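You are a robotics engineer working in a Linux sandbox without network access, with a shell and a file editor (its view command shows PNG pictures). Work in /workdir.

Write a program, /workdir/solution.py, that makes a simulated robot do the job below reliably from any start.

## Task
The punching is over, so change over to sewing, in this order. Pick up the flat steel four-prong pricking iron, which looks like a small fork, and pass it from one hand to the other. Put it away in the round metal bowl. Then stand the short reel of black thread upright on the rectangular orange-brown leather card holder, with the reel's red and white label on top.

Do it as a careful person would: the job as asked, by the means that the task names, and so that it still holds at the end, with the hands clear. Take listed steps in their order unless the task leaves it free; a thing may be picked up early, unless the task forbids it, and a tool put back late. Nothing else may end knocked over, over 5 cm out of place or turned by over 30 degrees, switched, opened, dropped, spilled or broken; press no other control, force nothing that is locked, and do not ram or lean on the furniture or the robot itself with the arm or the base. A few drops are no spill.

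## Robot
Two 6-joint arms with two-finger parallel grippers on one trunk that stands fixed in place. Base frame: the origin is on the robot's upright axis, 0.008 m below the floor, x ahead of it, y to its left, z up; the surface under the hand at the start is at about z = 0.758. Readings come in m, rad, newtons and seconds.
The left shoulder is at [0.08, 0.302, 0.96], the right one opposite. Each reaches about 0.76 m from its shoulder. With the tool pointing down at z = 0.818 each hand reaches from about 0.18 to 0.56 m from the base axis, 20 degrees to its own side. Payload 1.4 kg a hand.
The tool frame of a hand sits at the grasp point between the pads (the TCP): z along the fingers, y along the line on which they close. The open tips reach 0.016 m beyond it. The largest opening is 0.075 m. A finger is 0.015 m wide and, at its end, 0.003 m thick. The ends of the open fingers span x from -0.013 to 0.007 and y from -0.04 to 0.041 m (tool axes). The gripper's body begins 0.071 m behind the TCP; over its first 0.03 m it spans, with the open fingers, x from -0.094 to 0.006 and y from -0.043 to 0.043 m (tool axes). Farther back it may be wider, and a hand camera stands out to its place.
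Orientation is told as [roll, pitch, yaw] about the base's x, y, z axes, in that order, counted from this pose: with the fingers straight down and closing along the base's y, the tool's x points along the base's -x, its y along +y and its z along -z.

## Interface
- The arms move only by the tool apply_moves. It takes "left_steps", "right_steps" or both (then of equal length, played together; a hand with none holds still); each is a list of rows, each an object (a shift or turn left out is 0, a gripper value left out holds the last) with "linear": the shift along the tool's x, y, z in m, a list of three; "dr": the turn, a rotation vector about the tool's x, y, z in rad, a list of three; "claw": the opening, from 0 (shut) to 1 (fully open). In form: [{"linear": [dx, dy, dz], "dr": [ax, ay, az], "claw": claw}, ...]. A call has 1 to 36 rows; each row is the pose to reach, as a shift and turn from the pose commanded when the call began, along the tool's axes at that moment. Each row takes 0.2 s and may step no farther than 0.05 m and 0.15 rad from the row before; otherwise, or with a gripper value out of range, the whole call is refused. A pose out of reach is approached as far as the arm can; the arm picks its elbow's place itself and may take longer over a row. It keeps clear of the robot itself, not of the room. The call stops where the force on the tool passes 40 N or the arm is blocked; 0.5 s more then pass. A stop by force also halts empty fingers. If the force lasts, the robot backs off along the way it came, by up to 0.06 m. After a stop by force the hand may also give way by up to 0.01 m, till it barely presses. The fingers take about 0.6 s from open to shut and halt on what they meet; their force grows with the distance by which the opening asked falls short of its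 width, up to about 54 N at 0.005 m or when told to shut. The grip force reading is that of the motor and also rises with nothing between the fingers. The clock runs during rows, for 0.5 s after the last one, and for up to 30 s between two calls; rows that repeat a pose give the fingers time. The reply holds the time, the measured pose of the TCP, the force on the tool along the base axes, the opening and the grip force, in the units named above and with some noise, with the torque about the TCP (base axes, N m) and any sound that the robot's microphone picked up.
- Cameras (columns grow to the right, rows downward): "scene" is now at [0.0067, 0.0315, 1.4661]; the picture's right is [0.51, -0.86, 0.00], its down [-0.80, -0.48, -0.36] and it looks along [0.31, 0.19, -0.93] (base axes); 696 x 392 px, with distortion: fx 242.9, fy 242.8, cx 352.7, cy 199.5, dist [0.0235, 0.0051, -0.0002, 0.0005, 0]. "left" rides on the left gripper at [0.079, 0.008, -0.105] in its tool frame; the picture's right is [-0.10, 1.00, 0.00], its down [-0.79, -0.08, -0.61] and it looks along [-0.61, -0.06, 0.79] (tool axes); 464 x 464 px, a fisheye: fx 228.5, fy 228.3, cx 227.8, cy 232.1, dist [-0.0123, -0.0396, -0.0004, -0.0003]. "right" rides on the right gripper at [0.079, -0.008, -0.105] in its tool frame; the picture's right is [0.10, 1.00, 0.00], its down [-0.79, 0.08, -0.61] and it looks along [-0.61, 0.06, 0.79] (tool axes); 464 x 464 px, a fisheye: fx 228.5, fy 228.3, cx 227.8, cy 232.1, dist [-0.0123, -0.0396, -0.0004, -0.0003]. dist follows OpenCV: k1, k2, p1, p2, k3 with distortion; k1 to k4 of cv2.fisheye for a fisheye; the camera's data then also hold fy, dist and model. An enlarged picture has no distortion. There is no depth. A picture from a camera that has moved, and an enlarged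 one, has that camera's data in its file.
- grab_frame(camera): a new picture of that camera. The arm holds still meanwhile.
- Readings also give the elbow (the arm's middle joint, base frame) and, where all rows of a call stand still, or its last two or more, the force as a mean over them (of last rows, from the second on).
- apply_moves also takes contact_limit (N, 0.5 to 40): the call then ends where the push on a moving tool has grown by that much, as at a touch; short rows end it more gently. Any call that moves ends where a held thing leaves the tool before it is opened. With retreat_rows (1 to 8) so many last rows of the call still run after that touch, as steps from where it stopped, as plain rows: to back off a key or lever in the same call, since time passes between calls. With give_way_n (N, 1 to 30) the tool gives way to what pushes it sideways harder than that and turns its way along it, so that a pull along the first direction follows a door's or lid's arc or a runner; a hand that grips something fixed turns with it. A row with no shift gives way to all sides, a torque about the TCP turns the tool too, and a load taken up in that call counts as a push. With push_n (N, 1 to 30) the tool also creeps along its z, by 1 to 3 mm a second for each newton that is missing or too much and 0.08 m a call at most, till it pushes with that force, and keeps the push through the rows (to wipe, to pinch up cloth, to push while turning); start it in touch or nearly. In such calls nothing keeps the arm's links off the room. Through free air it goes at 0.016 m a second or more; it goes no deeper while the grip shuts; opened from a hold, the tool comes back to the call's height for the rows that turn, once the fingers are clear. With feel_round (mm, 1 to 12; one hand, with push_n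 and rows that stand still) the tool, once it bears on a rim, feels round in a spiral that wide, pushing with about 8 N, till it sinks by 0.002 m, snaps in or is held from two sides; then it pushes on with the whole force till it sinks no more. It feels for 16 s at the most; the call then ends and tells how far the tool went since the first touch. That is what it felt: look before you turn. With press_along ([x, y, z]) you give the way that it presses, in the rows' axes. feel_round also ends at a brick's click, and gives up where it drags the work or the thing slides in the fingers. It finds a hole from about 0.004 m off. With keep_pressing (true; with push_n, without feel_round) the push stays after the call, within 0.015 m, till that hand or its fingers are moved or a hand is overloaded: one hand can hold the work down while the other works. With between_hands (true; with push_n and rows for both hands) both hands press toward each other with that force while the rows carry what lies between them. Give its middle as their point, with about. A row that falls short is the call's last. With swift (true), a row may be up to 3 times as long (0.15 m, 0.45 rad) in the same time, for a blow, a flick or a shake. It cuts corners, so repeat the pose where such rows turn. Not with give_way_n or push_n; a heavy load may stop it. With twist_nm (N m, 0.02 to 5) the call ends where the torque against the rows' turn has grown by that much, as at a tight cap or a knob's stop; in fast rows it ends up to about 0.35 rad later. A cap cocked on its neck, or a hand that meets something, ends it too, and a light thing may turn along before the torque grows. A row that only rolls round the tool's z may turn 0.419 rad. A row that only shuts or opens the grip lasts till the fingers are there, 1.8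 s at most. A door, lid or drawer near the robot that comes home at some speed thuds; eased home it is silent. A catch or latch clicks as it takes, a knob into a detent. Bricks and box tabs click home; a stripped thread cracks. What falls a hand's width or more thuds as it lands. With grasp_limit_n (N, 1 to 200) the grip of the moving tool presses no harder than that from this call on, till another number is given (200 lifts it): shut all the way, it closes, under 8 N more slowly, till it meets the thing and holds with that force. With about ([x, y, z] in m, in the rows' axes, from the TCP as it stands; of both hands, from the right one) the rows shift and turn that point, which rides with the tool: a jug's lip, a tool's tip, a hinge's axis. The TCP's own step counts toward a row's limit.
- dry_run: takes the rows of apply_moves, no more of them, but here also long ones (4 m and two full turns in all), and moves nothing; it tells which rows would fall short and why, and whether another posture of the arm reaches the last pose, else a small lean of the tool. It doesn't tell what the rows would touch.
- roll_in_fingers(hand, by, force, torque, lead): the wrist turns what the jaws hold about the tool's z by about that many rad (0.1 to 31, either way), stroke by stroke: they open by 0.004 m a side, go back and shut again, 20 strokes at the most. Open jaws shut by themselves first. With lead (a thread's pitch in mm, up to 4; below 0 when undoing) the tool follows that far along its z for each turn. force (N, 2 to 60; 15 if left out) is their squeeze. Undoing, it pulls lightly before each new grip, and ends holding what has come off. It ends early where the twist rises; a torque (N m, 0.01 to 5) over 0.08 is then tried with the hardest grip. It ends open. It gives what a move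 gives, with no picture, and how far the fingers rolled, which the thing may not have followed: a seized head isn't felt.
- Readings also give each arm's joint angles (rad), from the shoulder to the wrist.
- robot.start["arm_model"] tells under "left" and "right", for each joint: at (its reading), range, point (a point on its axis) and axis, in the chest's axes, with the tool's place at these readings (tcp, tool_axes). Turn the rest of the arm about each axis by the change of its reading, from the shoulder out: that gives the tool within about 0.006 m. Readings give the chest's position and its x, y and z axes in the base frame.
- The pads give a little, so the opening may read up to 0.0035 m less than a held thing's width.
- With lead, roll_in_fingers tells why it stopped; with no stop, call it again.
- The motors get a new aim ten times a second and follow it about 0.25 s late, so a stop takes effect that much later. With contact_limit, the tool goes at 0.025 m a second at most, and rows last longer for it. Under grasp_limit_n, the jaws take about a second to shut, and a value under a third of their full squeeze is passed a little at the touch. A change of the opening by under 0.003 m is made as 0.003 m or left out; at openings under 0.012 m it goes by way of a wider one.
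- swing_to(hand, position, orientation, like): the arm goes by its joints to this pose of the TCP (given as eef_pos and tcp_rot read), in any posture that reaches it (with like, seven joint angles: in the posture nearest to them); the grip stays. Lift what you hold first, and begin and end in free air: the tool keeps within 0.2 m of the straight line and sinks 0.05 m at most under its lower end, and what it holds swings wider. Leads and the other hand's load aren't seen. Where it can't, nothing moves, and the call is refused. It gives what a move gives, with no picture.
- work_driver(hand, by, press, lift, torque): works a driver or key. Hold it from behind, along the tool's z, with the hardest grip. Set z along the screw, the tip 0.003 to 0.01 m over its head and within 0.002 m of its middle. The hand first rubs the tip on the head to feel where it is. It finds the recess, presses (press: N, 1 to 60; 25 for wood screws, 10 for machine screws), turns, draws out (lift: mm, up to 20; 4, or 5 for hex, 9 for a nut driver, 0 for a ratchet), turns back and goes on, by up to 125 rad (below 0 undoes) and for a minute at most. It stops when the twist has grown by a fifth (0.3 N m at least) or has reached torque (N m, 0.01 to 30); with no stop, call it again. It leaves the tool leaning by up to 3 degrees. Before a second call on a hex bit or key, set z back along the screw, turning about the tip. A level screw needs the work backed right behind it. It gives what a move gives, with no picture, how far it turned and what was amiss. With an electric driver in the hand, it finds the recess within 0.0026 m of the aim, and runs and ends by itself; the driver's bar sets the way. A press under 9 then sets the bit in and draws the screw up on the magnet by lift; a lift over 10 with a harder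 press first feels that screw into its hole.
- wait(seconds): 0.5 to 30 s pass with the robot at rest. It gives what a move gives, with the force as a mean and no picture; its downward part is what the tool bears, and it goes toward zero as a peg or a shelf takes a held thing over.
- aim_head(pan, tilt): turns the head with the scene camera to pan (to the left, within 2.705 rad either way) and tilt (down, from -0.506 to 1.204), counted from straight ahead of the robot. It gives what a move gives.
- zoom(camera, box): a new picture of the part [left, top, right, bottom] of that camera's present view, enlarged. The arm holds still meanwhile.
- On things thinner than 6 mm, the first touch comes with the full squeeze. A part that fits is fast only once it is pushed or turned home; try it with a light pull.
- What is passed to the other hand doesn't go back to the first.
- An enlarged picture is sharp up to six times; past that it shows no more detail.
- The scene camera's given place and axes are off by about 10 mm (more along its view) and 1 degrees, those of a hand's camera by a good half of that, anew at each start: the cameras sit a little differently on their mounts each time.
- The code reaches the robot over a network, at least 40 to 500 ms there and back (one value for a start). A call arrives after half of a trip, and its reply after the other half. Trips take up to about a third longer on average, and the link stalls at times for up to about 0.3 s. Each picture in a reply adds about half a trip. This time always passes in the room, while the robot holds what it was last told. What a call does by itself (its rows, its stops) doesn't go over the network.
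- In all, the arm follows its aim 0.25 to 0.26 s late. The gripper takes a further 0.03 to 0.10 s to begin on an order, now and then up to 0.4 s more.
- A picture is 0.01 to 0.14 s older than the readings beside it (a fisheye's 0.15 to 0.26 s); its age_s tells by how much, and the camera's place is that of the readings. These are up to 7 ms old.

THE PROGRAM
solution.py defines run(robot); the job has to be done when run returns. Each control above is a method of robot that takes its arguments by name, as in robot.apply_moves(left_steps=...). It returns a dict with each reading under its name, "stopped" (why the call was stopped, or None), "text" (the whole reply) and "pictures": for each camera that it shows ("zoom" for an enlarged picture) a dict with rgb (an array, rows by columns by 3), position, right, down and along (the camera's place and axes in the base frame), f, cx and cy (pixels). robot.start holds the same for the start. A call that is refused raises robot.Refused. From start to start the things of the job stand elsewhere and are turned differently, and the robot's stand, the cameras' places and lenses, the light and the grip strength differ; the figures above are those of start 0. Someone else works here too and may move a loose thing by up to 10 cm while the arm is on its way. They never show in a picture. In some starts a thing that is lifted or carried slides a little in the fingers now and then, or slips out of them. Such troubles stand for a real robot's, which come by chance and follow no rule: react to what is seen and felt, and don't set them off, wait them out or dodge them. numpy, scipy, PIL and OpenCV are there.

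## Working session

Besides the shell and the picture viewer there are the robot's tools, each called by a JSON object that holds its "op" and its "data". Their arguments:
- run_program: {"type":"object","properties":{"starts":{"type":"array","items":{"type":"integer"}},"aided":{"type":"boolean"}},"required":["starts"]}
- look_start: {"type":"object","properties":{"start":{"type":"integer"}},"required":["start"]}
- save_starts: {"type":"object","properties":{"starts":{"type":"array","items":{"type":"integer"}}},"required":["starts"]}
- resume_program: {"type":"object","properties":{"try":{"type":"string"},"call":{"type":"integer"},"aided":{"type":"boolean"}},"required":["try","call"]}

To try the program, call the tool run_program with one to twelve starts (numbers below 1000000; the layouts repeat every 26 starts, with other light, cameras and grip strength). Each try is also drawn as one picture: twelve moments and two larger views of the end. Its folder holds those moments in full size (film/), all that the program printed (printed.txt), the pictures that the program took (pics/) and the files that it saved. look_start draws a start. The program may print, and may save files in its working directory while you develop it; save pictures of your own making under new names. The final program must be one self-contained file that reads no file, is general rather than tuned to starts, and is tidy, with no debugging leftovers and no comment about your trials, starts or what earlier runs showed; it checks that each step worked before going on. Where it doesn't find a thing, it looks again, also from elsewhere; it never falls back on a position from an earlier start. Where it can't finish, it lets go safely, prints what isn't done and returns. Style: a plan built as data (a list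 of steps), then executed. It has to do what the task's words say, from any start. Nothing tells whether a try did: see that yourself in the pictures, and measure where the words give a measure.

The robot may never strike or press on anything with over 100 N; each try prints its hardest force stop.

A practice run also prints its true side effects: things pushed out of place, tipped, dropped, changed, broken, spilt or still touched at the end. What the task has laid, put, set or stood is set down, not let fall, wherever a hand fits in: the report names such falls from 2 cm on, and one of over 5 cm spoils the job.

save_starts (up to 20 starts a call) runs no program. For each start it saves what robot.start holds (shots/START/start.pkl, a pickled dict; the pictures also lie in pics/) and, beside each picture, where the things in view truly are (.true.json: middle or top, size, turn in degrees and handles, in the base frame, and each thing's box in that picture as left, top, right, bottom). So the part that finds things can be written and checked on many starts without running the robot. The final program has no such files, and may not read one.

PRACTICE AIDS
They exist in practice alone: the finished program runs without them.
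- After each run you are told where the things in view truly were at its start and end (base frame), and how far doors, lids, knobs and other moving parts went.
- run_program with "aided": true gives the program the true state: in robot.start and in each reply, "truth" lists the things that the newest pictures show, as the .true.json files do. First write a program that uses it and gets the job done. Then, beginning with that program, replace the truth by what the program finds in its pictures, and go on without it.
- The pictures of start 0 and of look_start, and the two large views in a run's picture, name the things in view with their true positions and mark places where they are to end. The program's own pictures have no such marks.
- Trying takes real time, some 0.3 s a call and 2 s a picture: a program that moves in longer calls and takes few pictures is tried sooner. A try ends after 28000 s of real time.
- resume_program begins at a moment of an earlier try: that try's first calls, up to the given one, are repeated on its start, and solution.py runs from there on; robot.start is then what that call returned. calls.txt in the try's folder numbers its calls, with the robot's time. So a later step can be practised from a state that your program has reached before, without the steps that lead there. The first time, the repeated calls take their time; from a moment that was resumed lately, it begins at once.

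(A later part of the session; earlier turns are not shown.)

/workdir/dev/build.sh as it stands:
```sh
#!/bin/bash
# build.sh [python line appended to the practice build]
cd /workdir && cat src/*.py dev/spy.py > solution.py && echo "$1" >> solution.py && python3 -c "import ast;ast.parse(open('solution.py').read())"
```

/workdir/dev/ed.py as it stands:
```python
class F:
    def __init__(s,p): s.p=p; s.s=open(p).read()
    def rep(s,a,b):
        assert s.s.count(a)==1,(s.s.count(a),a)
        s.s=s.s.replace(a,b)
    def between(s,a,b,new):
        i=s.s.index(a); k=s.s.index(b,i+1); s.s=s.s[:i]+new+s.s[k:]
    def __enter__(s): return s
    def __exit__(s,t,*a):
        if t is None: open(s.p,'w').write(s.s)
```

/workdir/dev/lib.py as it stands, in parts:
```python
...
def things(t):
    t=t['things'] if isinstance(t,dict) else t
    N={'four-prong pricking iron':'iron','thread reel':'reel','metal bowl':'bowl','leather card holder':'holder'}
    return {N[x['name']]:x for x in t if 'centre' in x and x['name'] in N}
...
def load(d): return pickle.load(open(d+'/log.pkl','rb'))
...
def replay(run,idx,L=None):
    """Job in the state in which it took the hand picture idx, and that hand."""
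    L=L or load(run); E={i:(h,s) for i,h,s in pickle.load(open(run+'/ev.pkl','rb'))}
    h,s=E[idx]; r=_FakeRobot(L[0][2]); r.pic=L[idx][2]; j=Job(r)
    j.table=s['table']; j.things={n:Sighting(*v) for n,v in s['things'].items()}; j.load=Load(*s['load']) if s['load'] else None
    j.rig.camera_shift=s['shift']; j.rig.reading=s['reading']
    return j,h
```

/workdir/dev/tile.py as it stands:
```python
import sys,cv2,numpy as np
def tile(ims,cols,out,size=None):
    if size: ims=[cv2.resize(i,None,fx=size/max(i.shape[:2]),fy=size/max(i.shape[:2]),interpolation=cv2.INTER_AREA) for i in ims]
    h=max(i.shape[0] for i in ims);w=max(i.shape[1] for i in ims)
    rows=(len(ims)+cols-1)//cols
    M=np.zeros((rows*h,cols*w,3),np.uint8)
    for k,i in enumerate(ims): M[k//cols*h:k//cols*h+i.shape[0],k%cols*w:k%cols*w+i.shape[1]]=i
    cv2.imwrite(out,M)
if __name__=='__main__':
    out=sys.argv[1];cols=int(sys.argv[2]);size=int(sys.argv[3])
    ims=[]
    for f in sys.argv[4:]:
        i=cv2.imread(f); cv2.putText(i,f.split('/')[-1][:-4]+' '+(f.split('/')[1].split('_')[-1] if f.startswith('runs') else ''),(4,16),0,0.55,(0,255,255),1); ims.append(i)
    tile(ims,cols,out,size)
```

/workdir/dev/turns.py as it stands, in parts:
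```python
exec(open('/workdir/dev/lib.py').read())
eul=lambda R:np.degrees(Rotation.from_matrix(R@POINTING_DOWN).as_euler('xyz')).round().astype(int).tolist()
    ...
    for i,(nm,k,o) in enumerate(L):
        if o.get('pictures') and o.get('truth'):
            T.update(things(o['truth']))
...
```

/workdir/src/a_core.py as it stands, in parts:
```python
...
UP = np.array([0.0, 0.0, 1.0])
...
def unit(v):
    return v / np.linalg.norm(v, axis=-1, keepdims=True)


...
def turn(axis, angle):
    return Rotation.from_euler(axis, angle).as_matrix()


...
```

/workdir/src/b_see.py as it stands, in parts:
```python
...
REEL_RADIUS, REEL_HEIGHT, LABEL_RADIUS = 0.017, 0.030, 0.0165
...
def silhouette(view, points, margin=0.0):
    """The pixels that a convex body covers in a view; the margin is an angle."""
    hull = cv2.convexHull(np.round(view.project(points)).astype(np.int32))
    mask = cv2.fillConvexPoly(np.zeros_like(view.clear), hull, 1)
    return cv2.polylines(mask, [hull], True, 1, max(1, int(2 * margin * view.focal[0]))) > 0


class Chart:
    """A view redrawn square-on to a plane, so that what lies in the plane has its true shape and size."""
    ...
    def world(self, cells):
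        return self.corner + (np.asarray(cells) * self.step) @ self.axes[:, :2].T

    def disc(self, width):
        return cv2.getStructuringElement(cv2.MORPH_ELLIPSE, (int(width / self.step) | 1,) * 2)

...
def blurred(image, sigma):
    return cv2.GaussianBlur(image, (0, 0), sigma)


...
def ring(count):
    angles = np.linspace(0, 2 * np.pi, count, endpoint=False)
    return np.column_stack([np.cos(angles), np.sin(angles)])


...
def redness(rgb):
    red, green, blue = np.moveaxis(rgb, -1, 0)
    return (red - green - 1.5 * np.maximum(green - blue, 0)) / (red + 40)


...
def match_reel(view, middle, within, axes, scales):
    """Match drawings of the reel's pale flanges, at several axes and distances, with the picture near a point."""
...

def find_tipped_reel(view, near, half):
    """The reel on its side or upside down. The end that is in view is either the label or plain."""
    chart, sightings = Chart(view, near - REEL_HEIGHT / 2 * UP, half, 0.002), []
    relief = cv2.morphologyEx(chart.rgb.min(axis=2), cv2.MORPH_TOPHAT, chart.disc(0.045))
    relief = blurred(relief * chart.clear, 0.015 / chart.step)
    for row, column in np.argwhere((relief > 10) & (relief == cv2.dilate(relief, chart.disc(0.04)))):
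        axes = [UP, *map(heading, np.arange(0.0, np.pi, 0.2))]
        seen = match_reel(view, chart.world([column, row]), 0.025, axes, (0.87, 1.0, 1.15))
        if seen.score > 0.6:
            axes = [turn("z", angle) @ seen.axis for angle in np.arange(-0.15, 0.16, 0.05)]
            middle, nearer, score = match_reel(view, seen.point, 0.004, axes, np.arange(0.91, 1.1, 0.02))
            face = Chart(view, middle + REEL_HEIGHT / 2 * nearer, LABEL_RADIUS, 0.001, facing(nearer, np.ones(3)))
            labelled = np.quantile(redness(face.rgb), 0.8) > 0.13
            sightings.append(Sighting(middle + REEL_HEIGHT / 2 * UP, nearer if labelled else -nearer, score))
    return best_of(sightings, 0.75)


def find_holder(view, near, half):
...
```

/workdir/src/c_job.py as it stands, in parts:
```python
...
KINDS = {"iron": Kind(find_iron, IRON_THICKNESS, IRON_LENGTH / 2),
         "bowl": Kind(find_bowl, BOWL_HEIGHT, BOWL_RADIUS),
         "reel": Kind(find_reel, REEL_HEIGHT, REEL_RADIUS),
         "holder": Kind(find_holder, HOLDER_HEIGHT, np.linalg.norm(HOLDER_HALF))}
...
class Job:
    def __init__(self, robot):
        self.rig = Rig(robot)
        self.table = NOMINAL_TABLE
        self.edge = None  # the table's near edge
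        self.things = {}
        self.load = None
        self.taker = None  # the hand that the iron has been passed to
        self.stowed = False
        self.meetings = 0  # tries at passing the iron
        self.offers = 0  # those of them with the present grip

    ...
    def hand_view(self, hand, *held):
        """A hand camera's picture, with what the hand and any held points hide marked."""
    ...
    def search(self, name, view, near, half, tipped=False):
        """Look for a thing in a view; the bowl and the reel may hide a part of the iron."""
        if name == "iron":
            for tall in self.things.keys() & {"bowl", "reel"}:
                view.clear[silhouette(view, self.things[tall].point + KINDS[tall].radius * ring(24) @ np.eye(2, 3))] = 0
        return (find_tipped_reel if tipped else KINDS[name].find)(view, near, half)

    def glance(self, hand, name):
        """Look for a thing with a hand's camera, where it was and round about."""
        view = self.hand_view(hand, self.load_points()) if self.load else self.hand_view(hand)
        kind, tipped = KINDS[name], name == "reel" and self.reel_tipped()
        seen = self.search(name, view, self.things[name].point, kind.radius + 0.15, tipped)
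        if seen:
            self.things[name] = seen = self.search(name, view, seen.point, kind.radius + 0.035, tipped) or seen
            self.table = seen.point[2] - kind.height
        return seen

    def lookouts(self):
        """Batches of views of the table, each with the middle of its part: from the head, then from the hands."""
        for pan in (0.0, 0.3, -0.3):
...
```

View /workdir/dev/v.png

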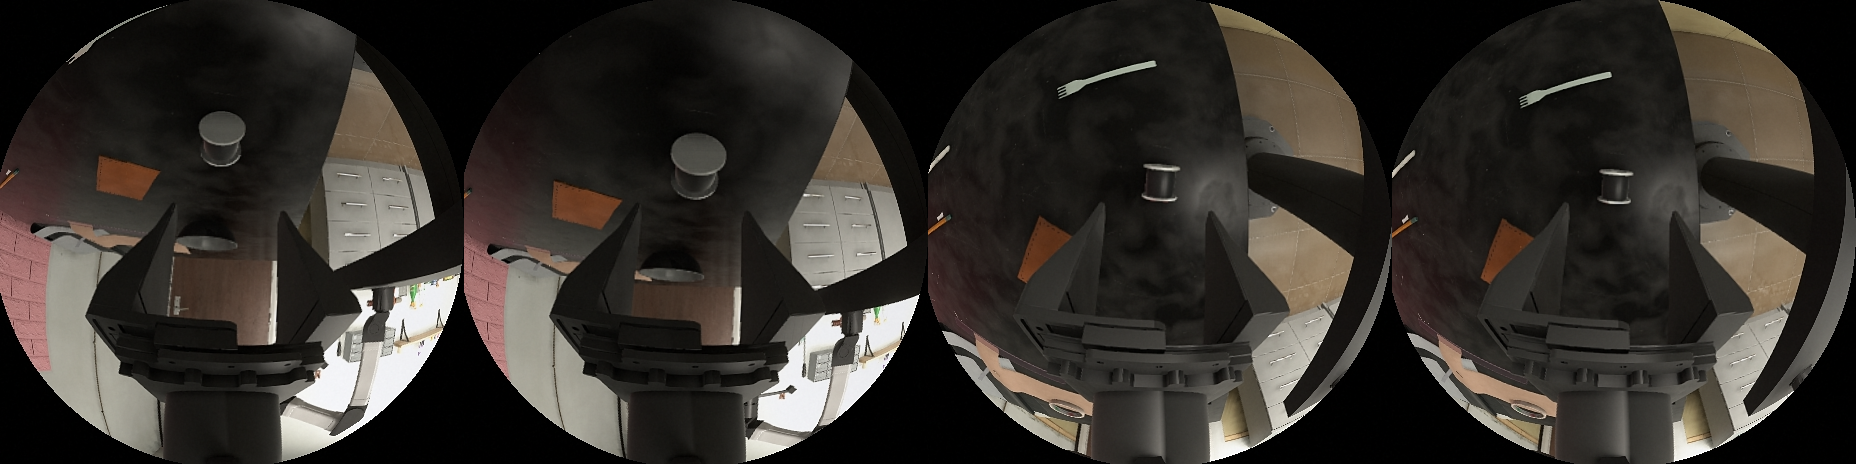

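```bash
cd /workdir && cat > dev/x.py <<'E'
exec(open('/workdir/dev/lib.py').read())
run=f'/workdir/runs/015_start61'; L=load(run)
for idx in (43,46,49,51):
    j,h=replay(run,idx,L); view=j.hand_view(h); near=j.things['reel'].point
    chart= Chart(view, near - REEL_HEIGHT / 2 * UP, .167, 0.002)
    relief = cv2.morphologyEx(chart.rgb.min(axis=2), cv2.MORPH_TOPHAT, chart.disc(0.045))
    relief = blurred(relief * chart.clear, 0.015 / chart.step)
    for row, column in np.argwhere((relief > 3) & (relief == cv2.dilate(relief, chart.disc(0.04)))):
        axes = [UP, *map(heading, np.arange(0.0, np.pi, 0.2))]
        seen = match_reel(view, chart.world([column, row]), 0.025, axes, (0.87, 1.0, 1.15))
        axes = [turn("z", angle) @ seen.axis for angle in np.arange(-0.15, 0.16, 0.05)]
        s2=match_reel(view, seen.point, 0.004, axes, np.arange(0.91, 1.1, 0.02))
        print(idx,relief[row,column].round(1),(chart.world([column,row])*1e3).round(),round(seen.score,2),round(s2.score,2),(s2.point*1e3).round(), round(s2.axis@unit(s2.point-view.origin),2))
im=np.hstack([cv2.resize(L[i][2]['pictures']['right']['rgb'][150:220,195:265],None,fx=8,fy=8,interpolation=cv2.INTER_CUBIC) for i in (49,51)])
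cv2.imwrite('/workdir/dev/v.png',im[...,::-1])
E
python3 dev/x.py
```

```text
43 3.2 [ 472. -172.  748.] 0.5 0.55 [ 492. -192.  727.] -0.14
43 25.8 [ 310. -156.  748.] 0.57 0.55 [ 325. -161.  781.] -0.71
43 40.5 [410. -92. 748.] 0.89 0.89 [411. -94. 756.] -0.78
43 6.3 [562. -76. 748.] 0.36 0.4 [564. -35. 748.] -0.41
43 8.1 [488. -50. 748.] 0.37 0.33 [480. -97. 775.] -0.49
43 30.9 [230. -32. 748.] 0.28 0.29 [243. -76. 781.] -0.52
43 5.4 [524.  18. 748.] 0.47 0.48 [547.   3. 737.] -0.91
43 40.6 [274.  62. 748.] 0.39 0.37 [287.  11. 792.] -0.95
46 3.1 [ 465. -174.  756.] 0.49 0.48 [ 442. -193.  765.] -0.84
46 3.0 [ 577. -144.  756.] 0.31 0.31 [ 540. -172.  767.] -0.47
46 22.6 [ 321. -142.  756.] 0.5 0.41 [ 342. -154.  773.] -0.69
46 39.1 [ 409. -100.  756.] 0.86 0.89 [411. -93. 753.] -0.79
46 7.7 [489. -74. 756.] 0.36 0.33 [ 476. -107.  777.] -0.47
46 42.7 [245. -72. 756.] 0.36 0.42 [204. -37. 773.] -0.96
46 8.5 [577. -70. 756.] 0.28 0.23 [553. -60. 760.] -0.8
46 36.6 [245.  -8. 756.] 0.29 0.29 [244. -15. 733.] -0.78
46 6.9 [389.  24. 756.] 0.44 0.4 [393. -21. 776.] -0.35
46 8.3 [393.  72. 756.] 0.43 0.39 [391.  17. 791.] -0.24
49 4.1 [ 554. -260.  754.] 0.45 0.42 [ 522. -239.  801.] -0.63
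49 30.4 [ 428. -220.  754.] 0.49 0.5 [ 411. -255.  702.] -0.4
49 34.6 [ 472. -216.  754.] 0.67 0.69 [ 500. -244.  705.] -0.42
49 5.9 [ 244. -204.  754.] 0.36 0.37 [ 207. -212.  725.] -0.75
49 4.8 [ 576. -186.  754.] 0.43 0.45 [ 549. -155.  800.] -0.77
49 15.5 [ 296. -138.  754.] 0.5 0.48 [ 308. -143.  805.] -0.85
49 18.5 [ 406. -106.  754.] 0.66 0.67 [ 408. -104.  760.] -0.15
49 4.5 [ 512. -106.  754.] 0.4 0.43 [ 525. -115.  750.] -0.36
49 12.2 [318. -66. 754.] 0.5 0.5 [328. -72. 806.] -0.85
49 5.1 [576. -66. 754.] 0.39 0.33 [537. -84. 794.] -0.39
49 8.9 [274. -16. 754.] 0.45 0.48 [312. -45. 791.] -0.8
49 8.5 [446. -12. 754.] 0.44 0.44 [456.  -4. 756.] -0.54
49 5.4 [404.  34. 754.] 0.55 0.58 [380.  70. 701.] -0.46
51 4.0 [ 334. -260.  754.] 0.31 0.37 [ 332. -252.  817.] -0.79
51 4.3 [ 558. -260.  754.] 0.48 0.5 [ 522. -245.  805.] -0.65
51 29.2 [ 426. -222.  754.] 0.51 0.52 [ 412. -256.  697.] -0.37
51 4.2 [ 274. -216.  754.] 0.34 0.47 [ 258. -192.  724.] -0.86
51 34.7 [ 474. -216.  754.] 0.67 0.71 [ 498. -242.  711.] -0.4
51 5.1 [ 362. -186.  754.] 0.52 0.52 [ 361. -196.  738.] -0.96
51 4.7 [ 576. -184.  754.] 0.44 0.46 [ 549. -156.  805.] -0.79
51 14.3 [ 286. -136.  754.] 0.5 0.48 [ 292. -141.  812.] -0.84
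51 19.9 [ 406. -106.  754.] 0.71 0.71 [ 408. -105.  761.] -0.15
51 4.2 [ 514. -104.  754.] 0.43 0.33 [ 511. -121.  790.] -0.42
51 14.6 [320. -74. 754.] 0.45 0.49 [319. -69. 815.] -0.84
51 4.8 [576. -66. 754.] 0.41 0.35 [536. -83. 798.] -0.42
51 11.0 [372. -50. 754.] 0.41 0.48 [367. -80. 757.] -0.96
51 7.1 [270. -12. 754.] 0.56 0.58 [309. -43. 793.] -0.82
51 8.6 [444. -12. 754.] 0.48 0.47 [438. -28. 808.] -0.53
51 6.6 [390.  32. 754.] 0.57 0.55 [370.  -4. 804.] -0.52
```

View /workdir/dev/v.png

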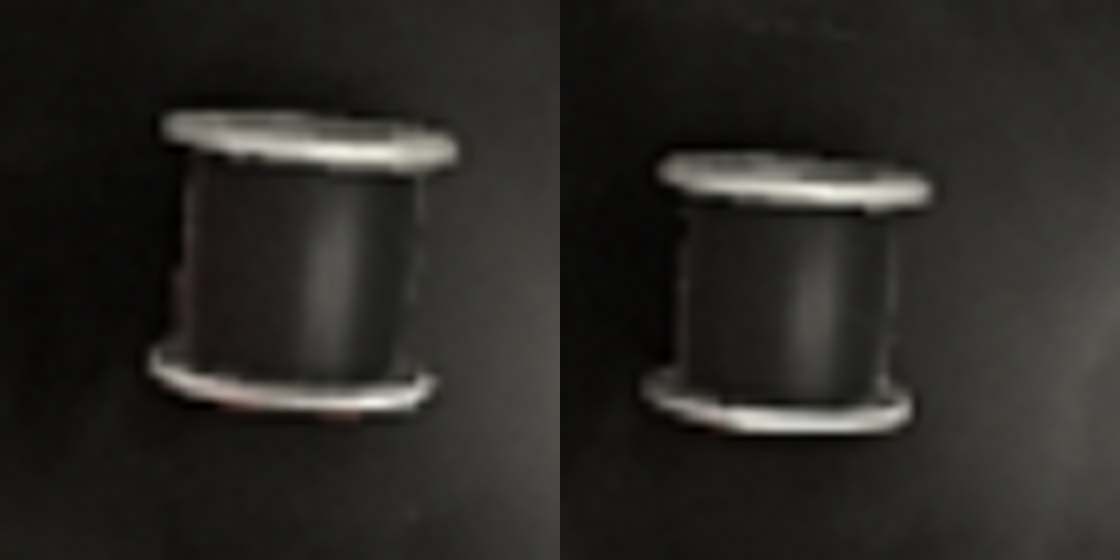

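```bash
cd /workdir && PYTHONPATH=dev python3 - <<'E'
from ed import F
with F('src/b_see.py') as f:
    f.rep('''def find_tipped_reel(view, near, half):
    """The reel on its side or upside down. The end that is in view is either the label or plain."""
''','''def find_tipped_reel(view, near, half, earlier):
    """The reel on its side or upside down. The end that is in view is either the label or plain.

    Seen side-on it shows little and neither end, so an earlier sighting at the same place has to vouch for it.
    """
''')
    f.rep('''            labelled = np.quantile(redness(face.rgb), 0.8) > 0.13
''','''            labelled = np.quantile(redness(face.rgb), 0.8) > 0.13
            side_on = abs(nearer @ unit(middle - view.origin)) < 0.25
            if side_on and earlier and np.linalg.norm((middle - earlier.point)[:2]) < 0.04:
                labelled, score = nearer @ earlier.axis > 0, score + 0.15
''')
    f.rep('if seen.score > 0.6:','if seen.score > 0.55:')
with F('src/c_job.py') as f:
    f.rep('''        if name == "iron":
            for tall in self.things.keys() & {"bowl", "reel"}:
                view.clear[silhouette(view, self.things[tall].point + KINDS[tall].radius * ring(24) @ np.eye(2, 3))] = 0
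        return (find_tipped_reel if tipped else KINDS[name].find)(view, near, half)
''','''        if tipped:
            return find_tipped_reel(view, near, half, self.things.get(name))
        if name == "iron":
            for tall in self.things.keys() & {"bowl", "reel"}:
                view.clear[silhouette(view, self.things[tall].point + KINDS[tall].radius * ring(24) @ np.eye(2, 3))] = 0
        return KINDS[name].find(view, near, half)
''')
E
dev/build.sh ""
```

```text
(no output)
```

{"op": "run_program", "data": {"starts": [70,71,72,73,74,75,76,77,78,79,80,81], "aided": true}}

```text
start 70: the program ran to its end; ended at 215 s after 137 calls; force stops 0; side effects: none; picture: runs/016_start70/film.png
truly, at the start (base frame, m): four-prong pricking iron middle [0.301, -0.049, 0.747], turned 95.0 degrees; metal bowl top [0.46, 0.252, 0.746], turned -3.0 degrees; thread reel middle [0.467, 0.063, 0.76], turned 63.0 degrees; leather card holder middle [0.545, -0.077, 0.746], turned -75.0 degrees; metal bowl middle [0.46, 0.252, 0.765], turned -3.0 degrees
truly, at the end (base frame, m): four-prong pricking iron middle [0.479, 0.249, 0.772], turned -15.0 degrees; metal bowl top [0.46, 0.252, 0.746], turned -3.0 degrees; thread reel middle [0.55, -0.075, 0.762], turned 46.0 degrees; leather card holder middle [0.545, -0.077, 0.746], turned -75.0 degrees; metal bowl middle [0.46, 0.252, 0.765], turned -3.0 degrees
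Trying to put the iron in the bowl: the move was stopped (stopped in row 12 (left hand): the held thing left the tool; the commanded pose is now the measured one).

start 71: the program ran to its end; ended at 719 s after 349 calls; force stops 0; side effects: none; picture: runs/016_start71/film.png
truly, at the start (base frame, m): four-prong pricking iron middle [0.535, -0.286, 0.761], turned -140.0 degrees; metal bowl top [0.506, 0.181, 0.76], turned -27.0 degrees; thread reel middle [0.354, 0.046, 0.774], turned 107.0 degrees; leather card holder middle [0.62, -0.067, 0.76], turned -112.0 degrees; metal bowl middle [0.506, 0.181, 0.78], turned -27.0 degrees
truly, at the end (base frame, m): four-prong pricking iron middle [0.486, 0.185, 0.789], turned 169.0 degrees; metal bowl top [0.502, 0.181, 0.76], turned -29.0 degrees; thread reel middle [0.361, -0.005, 0.774], turned 85.0 degrees; leather card holder middle [0.62, -0.067, 0.76], turned -112.0 degrees; metal bowl middle [0.502, 0.181, 0.78], turned -29.0 degrees
Trying to stand the reel on the card holder: the right hand has no way to the holder.
Trying to stand the reel on the card holder: the right hand has no way to the holder.
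Trying to stand the reel on the card holder: the right hand has no way to the holder.
Trying to stand the reel on the card holder: the right hand has no way to the holder.
Trying to stand the reel on the card holder: the right hand has no way to the holder.
Trying to stand the reel on the card holder: the right hand has no way to the holder.
Trying to stand the reel on the card holder: the right hand has no way to the holder.
Trying to stand the reel on the card holder: the right hand has no way to the holder.
Not done: stand the reel on the card holder.

start 72: the program ran to its end; ended at 175 s after 101 calls; force stops 0; side effects: none; picture: runs/016_start72/film.png
truly, at the start (base frame, m): four-prong pricking iron middle [0.532, -0.171, 0.754], turned -72.0 degrees; metal bowl top [0.376, 0.228, 0.753], turned -139.0 degrees; thread reel middle [0.358, -0.126, 0.767], turned 21.0 degrees; leather card holder middle [0.578, -0.056, 0.753], turned 31.0 degrees; metal bowl middle [0.376, 0.228, 0.772], turned -139.0 degrees
truly, at the end (base frame, m): four-prong pricking iron middle [0.361, 0.235, 0.782], turned -1.0 degrees; metal bowl top [0.377, 0.227, 0.753], turned -139.0 degrees; thread reel middle [0.578, -0.055, 0.769], turned 16.0 degrees; leather card holder middle [0.578, -0.056, 0.753], turned 32.0 degrees; metal bowl middle [0.377, 0.227, 0.772], turned -139.0 degrees; double-sided tape roll middle [0.642, 0.466, 0.76], turned -86.0 degrees

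start 73: the program ran to its end; ended at 169 s after 102 calls; force stops 0; side effects: none; picture: runs/016_start73/film.png
truly, at the start (base frame, m): four-prong pricking iron middle [0.463, -0.267, 0.754], turned -107.0 degrees; metal bowl top [0.387, 0.213, 0.753], turned -117.0 degrees; thread reel middle [0.39, 0.1, 0.767], turned 72.0 degrees; leather card holder middle [0.468, -0.02, 0.753], turned -157.0 degrees; metal bowl middle [0.387, 0.213, 0.773], turned -117.0 degrees
truly, at the end (base frame, m): four-prong pricking iron middle [0.372, 0.216, 0.782], turned -14.0 degrees; metal bowl top [0.387, 0.213, 0.753], turned -117.0 degrees; thread reel middle [0.469, -0.022, 0.77], turned 13.0 degrees; leather card holder middle [0.468, -0.02, 0.753], turned -157.0 degrees; metal bowl middle [0.387, 0.213, 0.773], turned -117.0 degrees

start 74: the program ran to its end; ended at 155 s after 106 calls; force stops 0; side effects: none; picture: runs/016_start74/film.png
truly, at the start (base frame, m): four-prong pricking iron middle [0.429, -0.237, 0.75], turned -160.0 degrees; metal bowl top [0.446, 0.106, 0.749], turned 97.0 degrees; thread reel middle [0.419, -0.127, 0.763], turned -48.0 degrees; leather card holder middle [0.654, -0.093, 0.749], turned -41.0 degrees; metal bowl middle [0.446, 0.106, 0.769], turned 97.0 degrees
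truly, at the end (base frame, m): four-prong pricking iron middle [0.427, 0.116, 0.778], turned 151.0 degrees; metal bowl top [0.442, 0.109, 0.749], turned 97.0 degrees; thread reel middle [0.663, -0.095, 0.766], turned -54.0 degrees; leather card holder middle [0.653, -0.093, 0.749], turned -41.0 degrees; metal bowl middle [0.442, 0.109, 0.769], turned 97.0 degrees

start 75: the program ran to its end; ended at 162 s after 100 calls; force stops 0; side effects: none; picture: runs/016_start75/film.png
truly, at the start (base frame, m): four-prong pricking iron middle [0.396, -0.15, 0.757], turned 133.0 degrees; metal bowl top [0.395, 0.076, 0.756], turned -20.0 degrees; thread reel middle [0.485, -0.082, 0.77], turned 107.0 degrees; leather card holder middle [0.604, -0.14, 0.756], turned 115.0 degrees; metal bowl middle [0.395, 0.076, 0.775], turned -20.0 degrees
truly, at the end (base frame, m): four-prong pricking iron middle [0.379, 0.083, 0.782], turned -34.0 degrees; metal bowl top [0.395, 0.076, 0.756], turned -20.0 degrees; thread reel middle [0.602, -0.142, 0.773], turned 97.0 degrees; leather card holder middle [0.604, -0.14, 0.756], turned 115.0 degrees; metal bowl middle [0.395, 0.076, 0.775], turned -20.0 degrees

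start 76: the program ran to its end; ended at 180 s after 103 calls; force stops 0; side effects: none; picture: runs/016_start76/film.png
truly, at the start (base frame, m): four-prong pricking iron middle [0.252, -0.225, 0.753], turned -98.0 degrees; metal bowl top [0.437, 0.085, 0.752], turned -95.0 degrees; thread reel middle [0.273, -0.061, 0.765], turned 84.0 degrees; leather card holder middle [0.443, -0.058, 0.752], turned 77.0 degrees; metal bowl middle [0.437, 0.085, 0.771], turned -95.0 degrees; mallet middle [0.685, -0.225, 0.757], turned 180.0 degrees
truly, at the end (base frame, m): four-prong pricking iron middle [0.425, 0.09, 0.782], turned -30.0 degrees; metal bowl top [0.436, 0.085, 0.752], turned -95.0 degrees; thread reel middle [0.443, -0.06, 0.768], turned 83.0 degrees; leather card holder middle [0.443, -0.058, 0.752], turned 77.0 degrees; metal bowl middle [0.436, 0.085, 0.771], turned -95.0 degrees

start 77: the program ran to its end; ended at 155 s after 101 calls; force stops 0; side effects: none; picture: runs/016_start77/film.png
truly, at the start (base frame, m): four-prong pricking iron middle [0.297, -0.262, 0.759], turned -157.0 degrees; metal bowl top [0.406, 0.137, 0.758], turned -50.0 degrees; thread reel middle [0.333, -0.092, 0.772], turned -96.0 degrees; leather card holder middle [0.494, -0.058, 0.758], turned 67.0 degrees; metal bowl middle [0.406, 0.137, 0.777], turned -50.0 degrees
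truly, at the end (base frame, m): four-prong pricking iron middle [0.388, 0.146, 0.787], turned 156.0 degrees; metal bowl top [0.404, 0.138, 0.758], turned -49.0 degrees; thread reel middle [0.493, -0.059, 0.774], turned -80.0 degrees; leather card holder middle [0.494, -0.058, 0.758], turned 67.0 degrees; metal bowl middle [0.404, 0.138, 0.777], turned -49.0 degrees; double-sided tape roll middle [0.621, 0.46, 0.765], turned -86.0 degrees

start 78: the program ran to its end; ended at 203 s after 130 calls; force stops 0; side effects: none; picture: runs/016_start78/film.png
truly, at the start (base frame, m): four-prong pricking iron middle [0.346, -0.059, 0.755], turned -89.0 degrees; metal bowl top [0.361, 0.365, 0.754], turned -109.0 degrees; thread reel middle [0.374, 0.146, 0.768], turned -28.0 degrees; leather card holder middle [0.486, 0.102, 0.754], turned -155.0 degrees; metal bowl middle [0.361, 0.365, 0.773], turned -109.0 degrees; clear ruler middle [0.678, 0.31, 0.755], turned 156.0 degrees
truly, at the end (base frame, m): four-prong pricking iron middle [0.339, 0.36, 0.779], turned -170.0 degrees; metal bowl top [0.355, 0.363, 0.754], turned -108.0 degrees; thread reel middle [0.483, 0.101, 0.77], turned -27.0 degrees; leather card holder middle [0.486, 0.102, 0.754], turned -155.0 degrees; metal bowl middle [0.355, 0.363, 0.773], turned -108.0 degrees; double-sided tape roll middle [0.596, 0.547, 0.761], turned -84.0 degrees; lining cloth middle [0.668, 0.441, 0.758], its own corners [[0.489, 0.607, 0.753], [0.475, 0.448, 0.753], [0.755, 0.267, 0.753], [0.83, 0.478, 0.759]], 100% lying open
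Trying to pick up the pricking iron: the move was stopped (stopped in row 9 (right hand): the held thing left the tool; the commanded pose is now the measured one).

start 79: the program ran to its end; ended at 191 s after 100 calls; force stops 0; side effects: none; picture: runs/016_start79/film.png
truly, at the start (base frame, m): four-prong pricking iron middle [0.319, -0.18, 0.75], turned 154.0 degrees; metal bowl top [0.443, 0.134, 0.749], turned -4.0 degrees; thread reel middle [0.357, -0.011, 0.763], turned -175.0 degrees; leather card holder middle [0.591, -0.065, 0.749], turned -100.0 degrees; metal bowl middle [0.443, 0.134, 0.768], turned -4.0 degrees
truly, at the end (base frame, m): four-prong pricking iron middle [0.426, 0.141, 0.778], turned 154.0 degrees; metal bowl top [0.442, 0.134, 0.749], turned -4.0 degrees; thread reel middle [0.596, -0.063, 0.765], turned 163.0 degrees; leather card holder middle [0.591, -0.065, 0.749], turned -100.0 degrees; metal bowl middle [0.442, 0.134, 0.768], turned -4.0 degrees; double-sided tape roll middle [0.605, 0.486, 0.756], turned -83.0 degrees

start 80: the program ran to its end; ended at 180 s after 100 calls; force stops 0; side effects: none; picture: runs/016_start80/film.png
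truly, at the start (base frame, m): four-prong pricking iron middle [0.382, -0.155, 0.761], turned -108.0 degrees; metal bowl top [0.416, 0.24, 0.76], turned 148.0 degrees; thread reel middle [0.344, 0.072, 0.774], turned 34.0 degrees; leather card holder middle [0.431, -0.029, 0.76], turned 153.0 degrees; metal bowl middle [0.416, 0.24, 0.78], turned 148.0 degrees
truly, at the end (base frame, m): four-prong pricking iron middle [0.393, 0.238, 0.786], turned 171.0 degrees; metal bowl top [0.411, 0.241, 0.76], turned 148.0 degrees; thread reel middle [0.436, -0.035, 0.777], turned 32.0 degrees; leather card holder middle [0.431, -0.029, 0.76], turned 153.0 degrees; metal bowl middle [0.411, 0.241, 0.78], turned 148.0 degrees

start 81: the program ran to its end; ended at 150 s after 104 calls; force stops 0; side effects: none; picture: runs/016_start81/film.png
truly, at the start (base frame, m): four-prong pricking iron middle [0.38, -0.289, 0.756], turned -154.0 degrees; metal bowl top [0.369, 0.18, 0.755], turned -39.0 degrees; thread reel middle [0.299, -0.093, 0.768], turned -61.0 degrees; leather card holder middle [0.618, -0.049, 0.755], turned 17.0 degrees; metal bowl middle [0.369, 0.18, 0.774], turned -39.0 degrees
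truly, at the end (base frame, m): four-prong pricking iron middle [0.347, 0.184, 0.78], turned 165.0 degrees; metal bowl top [0.364, 0.181, 0.755], turned -37.0 degrees; thread reel middle [0.622, -0.048, 0.771], turned -79.0 degrees; leather card holder middle [0.617, -0.049, 0.755], turned 17.0 degrees; metal bowl middle [0.364, 0.181, 0.774], turned -37.0 degrees; double-sided tape roll middle [0.656, 0.417, 0.762], turned -91.0 degrees
```

```bash
cd /workdir && grep -n "" runs/016_start71/trace.txt | sed -n '/find_reel_and_holder/,$p' | head -60 | cut -c1-240; head -5 runs/016_start71/trace.txt | cut -c1-300
```

```text
28:[62] == find_reel_and_holder 116.8
29:[67] survey {reel: ([-34.0, 7.0, -5.8], 1.0), holder: ([-42.4, 8.1, -5.8], 1.0)} TRUE {reel: ([0.354, 0.046, 0.774], 107.0, 0)}
30:[67] == pick_reel 123.0
31:[70] glance right reel (at, [349.8, 57.9, 797.8], ax, 0, 1, local, [0.4, -18.4, 71.1], score, 1.0) (err, [-4.2, 11.9, 8.8])
32:[72] glance right reel (at, [352.2, 56.8, 798.5], ax, 0, 1, local, [34.7, -5.2, 70.7], score, 1.0) (err, [-1.8, 10.8, 9.5])
33:[75] glance right reel (at, [352.7, 56.5, 795.0], ax, 0, 1, local, [11.7, 1.7, 32.4], score, 1.0) (err, [-1.3, 10.5, 6.0])
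34:[78] glance right reel (at, [351.9, 56.7, 793.9], ax, 0, 1, local, [3.2, 0.5, 9.6], score, 1.0) (err, [-2.1, 10.7, 4.9])
35:[80] grip right 0.0 -> 0.0319 28.5
36:[83] == stand_reel 154.7
37:[86] glance right holder (at, [621.5, -61.5, 768.9], ax, 66, 0, local, [-1.4, -20.8, 88.2], score, 1.0) (err, [1.5, 5.5, 6.9])
38:[95] touch True [357.8, 4.5, 786.4] [0.5, 0.5, 5.9]
39:[99] SETBACK the right hand has no way to the holder
40:[100] == find_reel_and_holder 199.3
41:[104] survey {reel: ([-39.6, 6.8, 6.9], 1.0), holder: ([-52.2, 9.2, 6.9], 1.0)} TRUE {reel: ([0.362, -0.007, 0.774], 10.0, 0)}
42:[104] == pick_reel 200.7
43:[107] glance right reel (at, [356.5, 2.9, 800.2], ax, 0, 1, local, [2.2, -26.1, 85.1], score, 1.0) (err, [-5.5, 9.9, 11.2])
44:[109] glance right reel (at, [361.9, 3.4, 797.0], ax, 0, 1, local, [30.6, -6.6, 77.8], score, 1.0) (err, [-0.1, 10.4, 8.0])
45:[112] glance right reel (at, [360.7, 2.6, 794.4], ax, 0, 1, local, [13.7, 1.3, 33.5], score, 1.0) (err, [-1.3, 9.6, 5.4])
46:[115] glance right reel (at, [359.6, 2.2, 793.4], ax, 0, 1, local, [2.8, 0.3, 9.7], score, 1.0) (err, [-2.4, 9.2, 4.4])
47:[117] grip right 0.0 -> 0.0322 28.0
48:[120] == stand_reel 232.1
49:[122] glance right holder (at, [622.1, -60.9, 769.5], ax, 66, 0, local, [-3.6, -30.6, 113.5], score, 1.0) (err, [2.1, 6.1, 7.5])
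50:[131] touch True [356.1, 4.4, 787.6] [0.8, 0.5, 4.7]
51:[135] SETBACK the right hand has no way to the holder
52:[136] == find_reel_and_holder 274.5
53:[140] survey {reel: ([-40.6, 6.7, 7.5], 1.0), holder: ([-51.9, 9.2, 7.5], 1.0)} TRUE {reel: ([0.361, -0.008, 0.774], -83.0, 0)}
54:[140] == pick_reel 275.8
55:[143] glance right reel (at, [356.2, 2.3, 798.9], ax, 0, 1, local, [1.9, -23.7, 84.6], score, 1.0) (err, [-4.8, 10.3, 9.9])
56:[145] glance right reel (at, [359.5, 1.5, 797.9], ax, 0, 1, local, [29.7, -7.0, 75.3], score, 1.0) (err, [-1.5, 9.5, 8.9])
57:[148] glance right reel (at, [358.9, 1.9, 794.1], ax, 0, 1, local, [12.7, 1.8, 34.5], score, 1.0) (err, [-2.1, 9.9, 5.1])
58:[151] glance right reel (at, [358.7, 2.7, 792.4], ax, 0, 1, local, [0.8, 2.1, 11.3], score, 1.0) (err, [-2.3, 10.7, 3.4])
59:[153] grip right 0.0 -> 0.0322 26.7
60:[156] == stand_reel 306.8
61:[158] glance right holder (at, [623.4, -59.8, 769.2], ax, 66, 0, local, [0.6, -30.8, 112.6], score, 1.0) (err, [3.4, 7.2, 7.2])
62:[166] touch True [360.7, 2.7, 790.4] [-0.9, -0.5, 4.0]
63:[170] SETBACK the right hand has no way to the holder
64:[171] == find_reel_and_holder 347.5
65:[175] survey {reel: ([-39.6, 6.1, 7.2], 1.0), holder: ([-52.1, 9.3, 7.2], 1.0)} TRUE {reel: ([0.362, -0.005, 0.774], -175.0, 0)}
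66:[175] == pick_reel 348.9
67:[178] glance right reel (at, [356.8, 4.2, 800.3], ax, 0, 1, local, [1.8, -23.3, 84.6], score, 1.0) (err, [-5.2, 9.2, 11.3])
68:[180] glance right reel (at, [361.6, 5.4, 797.2], ax, 0, 1, local, [29.6, -6.4, 78.3], score, 1.0) (err, [-0.4, 10.4, 8.2])
69:[183] glance right reel (at, [361.1, 4.7, 794.0], ax, 0, 1, local, [12.8, 1.0, 34.7], score, 1.0) (err, [-0.9, 9.7, 5.0])
70:[186] glance right reel (at, [360.9, 4.6, 792.4], ax, 0, 1, local, [0.9, 0.1, 10.9], score, 1.0) (err, [-1.1, 9.6, 3.4])
71:[188] grip right 0.0 -> 0.0319 27.8
72:[190] == stand_reel 378.2
73:[193] glance right holder (at, [619.7, -61.8, 772.0], ax, 66, 0, local, [-15.6, -25.5, 96.0], score, 1.0) (err, [-0.3, 5.2, 10.0])
74:[201] touch True [357.5, 4.9, 786.7] [0.5, -0.1, 4.4]
75:[205] SETBACK the right hand has no way to the holder
76:[206] == find_reel_and_holder 420.9
77:[210] survey {reel: ([-41.5, 6.3, 10.0], 1.0), holder: ([-54.6, 9.5, 10.0], 1.0)} TRUE {reel: ([0.361, -0.006, 0.774], 93.0, 0)}
78:[210] == pick_reel 422.3
79:[213] glance right reel (at, [354.2, 2.0, 801.9], ax, 0, 1, local, [2.0, -23.7, 84.8], score, 1.0) (err, [-6.8, 8.0, 12.9])
80:[215] glance right reel (at, [359.6, 3.7, 798.1], ax, 0, 1, local, [30.8, -5.5, 78.7], score, 1.0) (err, [-1.4, 9.7, 9.1])
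81:[218] glance right reel (at, [359.8, 2.8, 794.2], ax, 0, 1, local, [11.8, 0.3, 34.7], score, 1.0) (err, [-1.2, 8.8, 5.2])
82:[221] glance right reel (at, [358.9, 2.5, 792.8], ax, 0, 1, local, [2.0, 0.3, 9.2], score, 1.0) (err, [-2.1, 8.5, 3.8])
83:[223] grip right 0.0 -> 0.0319 28.0
84:[226] == stand_reel 453.5
85:[229] glance right holder (at, [618.5, -62.0, 773.0], ax, 67, 0, local, [-13.1, -27.1, 99.5], score, 1.0) (err, [-1.5, 5.0, 11.0])
86:[233]   approach off [-1.0, -2.4, -3.9]
87:[238] touch True [358.6, 3.8, 789.4] [1.1, 2.2, 4.9]
[0] == calibrate_cameras 0.0
[4] {left: [-5.3, 0.3, 1.8], right: [-2.7, -3.9, -0.3]}
[4] == find_things 5.1
[9] survey {bowl: ([-40.6, 4.9, -4.0], 0.82), reel: ([-34.7, 6.8, -4.0], 1.0), holder: ([-43.8, 8.4, -4.0], 1.0), iron: ([-42.3, 9.0, -4.5], 0.98)} TRUE {reel: ([0.354, 0.046, 0.774], 107.0, 0), iron: ([0.535, -0.286, 0.761], -140.0, 0)}
[9] == pick_iron 11.8
```

```bash
cd /workdir && PYTHONPATH=dev python3 - <<'E'
from ed import F
with F('src/c_job.py') as f:
    f.rep('''        self.things = {}
        self.load = None
''','''        self.things = {}
        self.unconfirmed = {}  # places seen from afar and not yet from close by
        self.corrections = [np.zeros(3)]  # how far such places have proved to be off
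        self.load = None
''')
    f.rep('''            self.table = seen.point[2] - kind.height
        return seen
''','''            self.table = seen.point[2] - kind.height
            if name in self.unconfirmed:
                self.corrections.append((seen.point - self.unconfirmed.pop(name)) * [1, 1, 0])
        return seen
''')
    f.rep('''                    self.things[name] = seen
                    missing.remove(name)
''','''                    self.unconfirmed[name] = seen.point
                    self.things[name] = seen._replace(point=seen.point + np.median(self.corrections, axis=0))
                    missing.remove(name)
''')
E
grep -n "" runs/016_start70/trace.txt | sed -n '14,50p' | cut -c1-260
```

```text
14:[34]   held ([-2.2, -9.2, 10.1], 0.95)
15:[40]   held ([-0.8, 2.0, -4.2], 0.95)
16:[41]   fingers [3.0, 9.0]
17:[45]   fingers [-0.0, 1.0]
18:[45] offset [0.5, -9.2, -9.8] seat [-2.7, 0.0, 1.4] giver [433.3, -156.9, 852.0]
19:[46] grip left 0.0 -> 0.0038 58.1
20:[49]   end w [0.0036, 0.0261] (believe, [394.2, -147.7, 853.4], -179, -1, local, [-8.2, 0.0, 4.0]) (true, iron, [0.395, -0.145, 0.838], -4.0, 39, [0.83, 0.847], 45)
21:[49] == stow_iron 76.3
22:[50] STOPPED stopped in row 12 (left hand): the held thing left the tool; the commanded pose is now the measured one
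23:[50] SETBACK the move was stopped (stopped in row 12 (left hand): the held thing left the tool; the commanded pose is now the measured one)
24:[54] == find_things 89.4
25:[57]   bar 0.05
26:[59]   bar 0.03
27:[61]   bar 0.06
28:[66] survey {bowl: ([16.9, -8.8, -0.4], 0.81), reel: ([16.9, -13.5, -0.4], 1.0), holder: ([16.1, -19.2, 0.6], 1.0), iron: ([11.0, -16.2, 0.1], 0.99)} TRUE {reel: ([0.467, 0.063, 0.76], 63.0, 0), iron: ([0.403, -0.052, 0.747], -11.0, 180)}
29:[66] == pick_iron 106.0
30:[69] glance left iron (at, [399.1, -65.6, 751.6], ax, 172, 0, local, [21.5, -5.3, 92.7], score, 0.98) (err, [-3.9, -13.6, 2.6])
31:[72] glance left iron (at, [398.2, -61.4, 749.3], ax, 173, 0, local, [-4.9, 5.0, 44.2], score, 0.98) (err, [-4.8, -9.4, 0.3])
32:[77] touch True [389.8, -61.4, 765.6] [0.1, 0.8, 4.9]
33:[79] grip left 0.0 -> 0.005 57.9
34:[82]   held ([3.2, -0.3, 1.4], 0.94)
35:[82] == stow_iron 132.4
36:[84] glance left bowl (at, [460.6, 247.8, 786.1], ax, 5, 0, local, [26.1, 3.4, 54.5], score, 0.77) (err, [0.6, -4.2, 0.1])
37:[87] glance left bowl (at, [459.8, 249.4, 785.9], ax, 177, 0, local, [8.4, 0.6, 39.0], score, 0.76) (err, [-0.2, -2.6, -0.1])
38:[90] glance left bowl (at, [459.3, 250.8, 784.4], ax, -95, 0, local, [0.7, 2.0, 20.6], score, 0.73) (err, [-0.7, -1.2, -1.6])
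39:[96]   bar 0.75
40:[96] == find_reel_and_holder 153.7
41:[101] survey {reel: ([17.5, -13.5, -1.6], 1.0), holder: ([16.8, -19.3, -0.6], 1.0)} TRUE {reel: ([0.467, 0.063, 0.76], 63.0, 0)}
42:[101] == pick_reel 158.5
43:[104] glance right reel (at, [468.3, 66.8, 783.1], ax, 0, 1, local, [30.5, 24.4, 67.8], score, 1.0) (err, [1.3, 3.8, 8.1])
44:[107] glance right reel (at, [467.6, 68.7, 779.1], ax, 0, 1, local, [12.6, 2.0, 37.9], score, 1.0) (err, [0.6, 5.7, 4.1])
45:[110] glance right reel (at, [466.3, 67.9, 774.9], ax, 0, 1, local, [1.3, 0.4, 10.6], score, 1.0) (err, [-0.7, 4.9, -0.1])
46:[113]   approach off [0.2, 0.9, -5.2]
47:[114] grip right 0.0 -> 0.0313 28.3
48:[117] == stand_reel 184.1
49:[119] glance right holder (at, [552.2, -75.1, 749.9], ax, 107, 0, local, [36.5, 18.7, 81.7], score, 1.0) (err, [7.2, 1.9, 2.9])
50:[122] glance right holder (at, [549.7, -72.4, 748.5], ax, 107, 0, local, [23.1, 3.8, 55.4], score, 1.0) (err, [4.7, 4.6, 1.5])
```

```bash
cd /workdir && grep -n "corrections\|unconfirmed" src/c_job.py && dev/build.sh ""
```

```text
36:        self.unconfirmed = {}  # places seen from afar and not yet from close by
37:        self.corrections = [np.zeros(3)]  # how far such places have proved to be off
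185:            if name in self.unconfirmed:
186:                self.corrections.append((seen.point - self.unconfirmed.pop(name)) * [1, 1, 0])
226:                    self.unconfirmed[name] = seen.point
227:                    self.things[name] = seen._replace(point=seen.point + np.median(self.corrections, axis=0))
```

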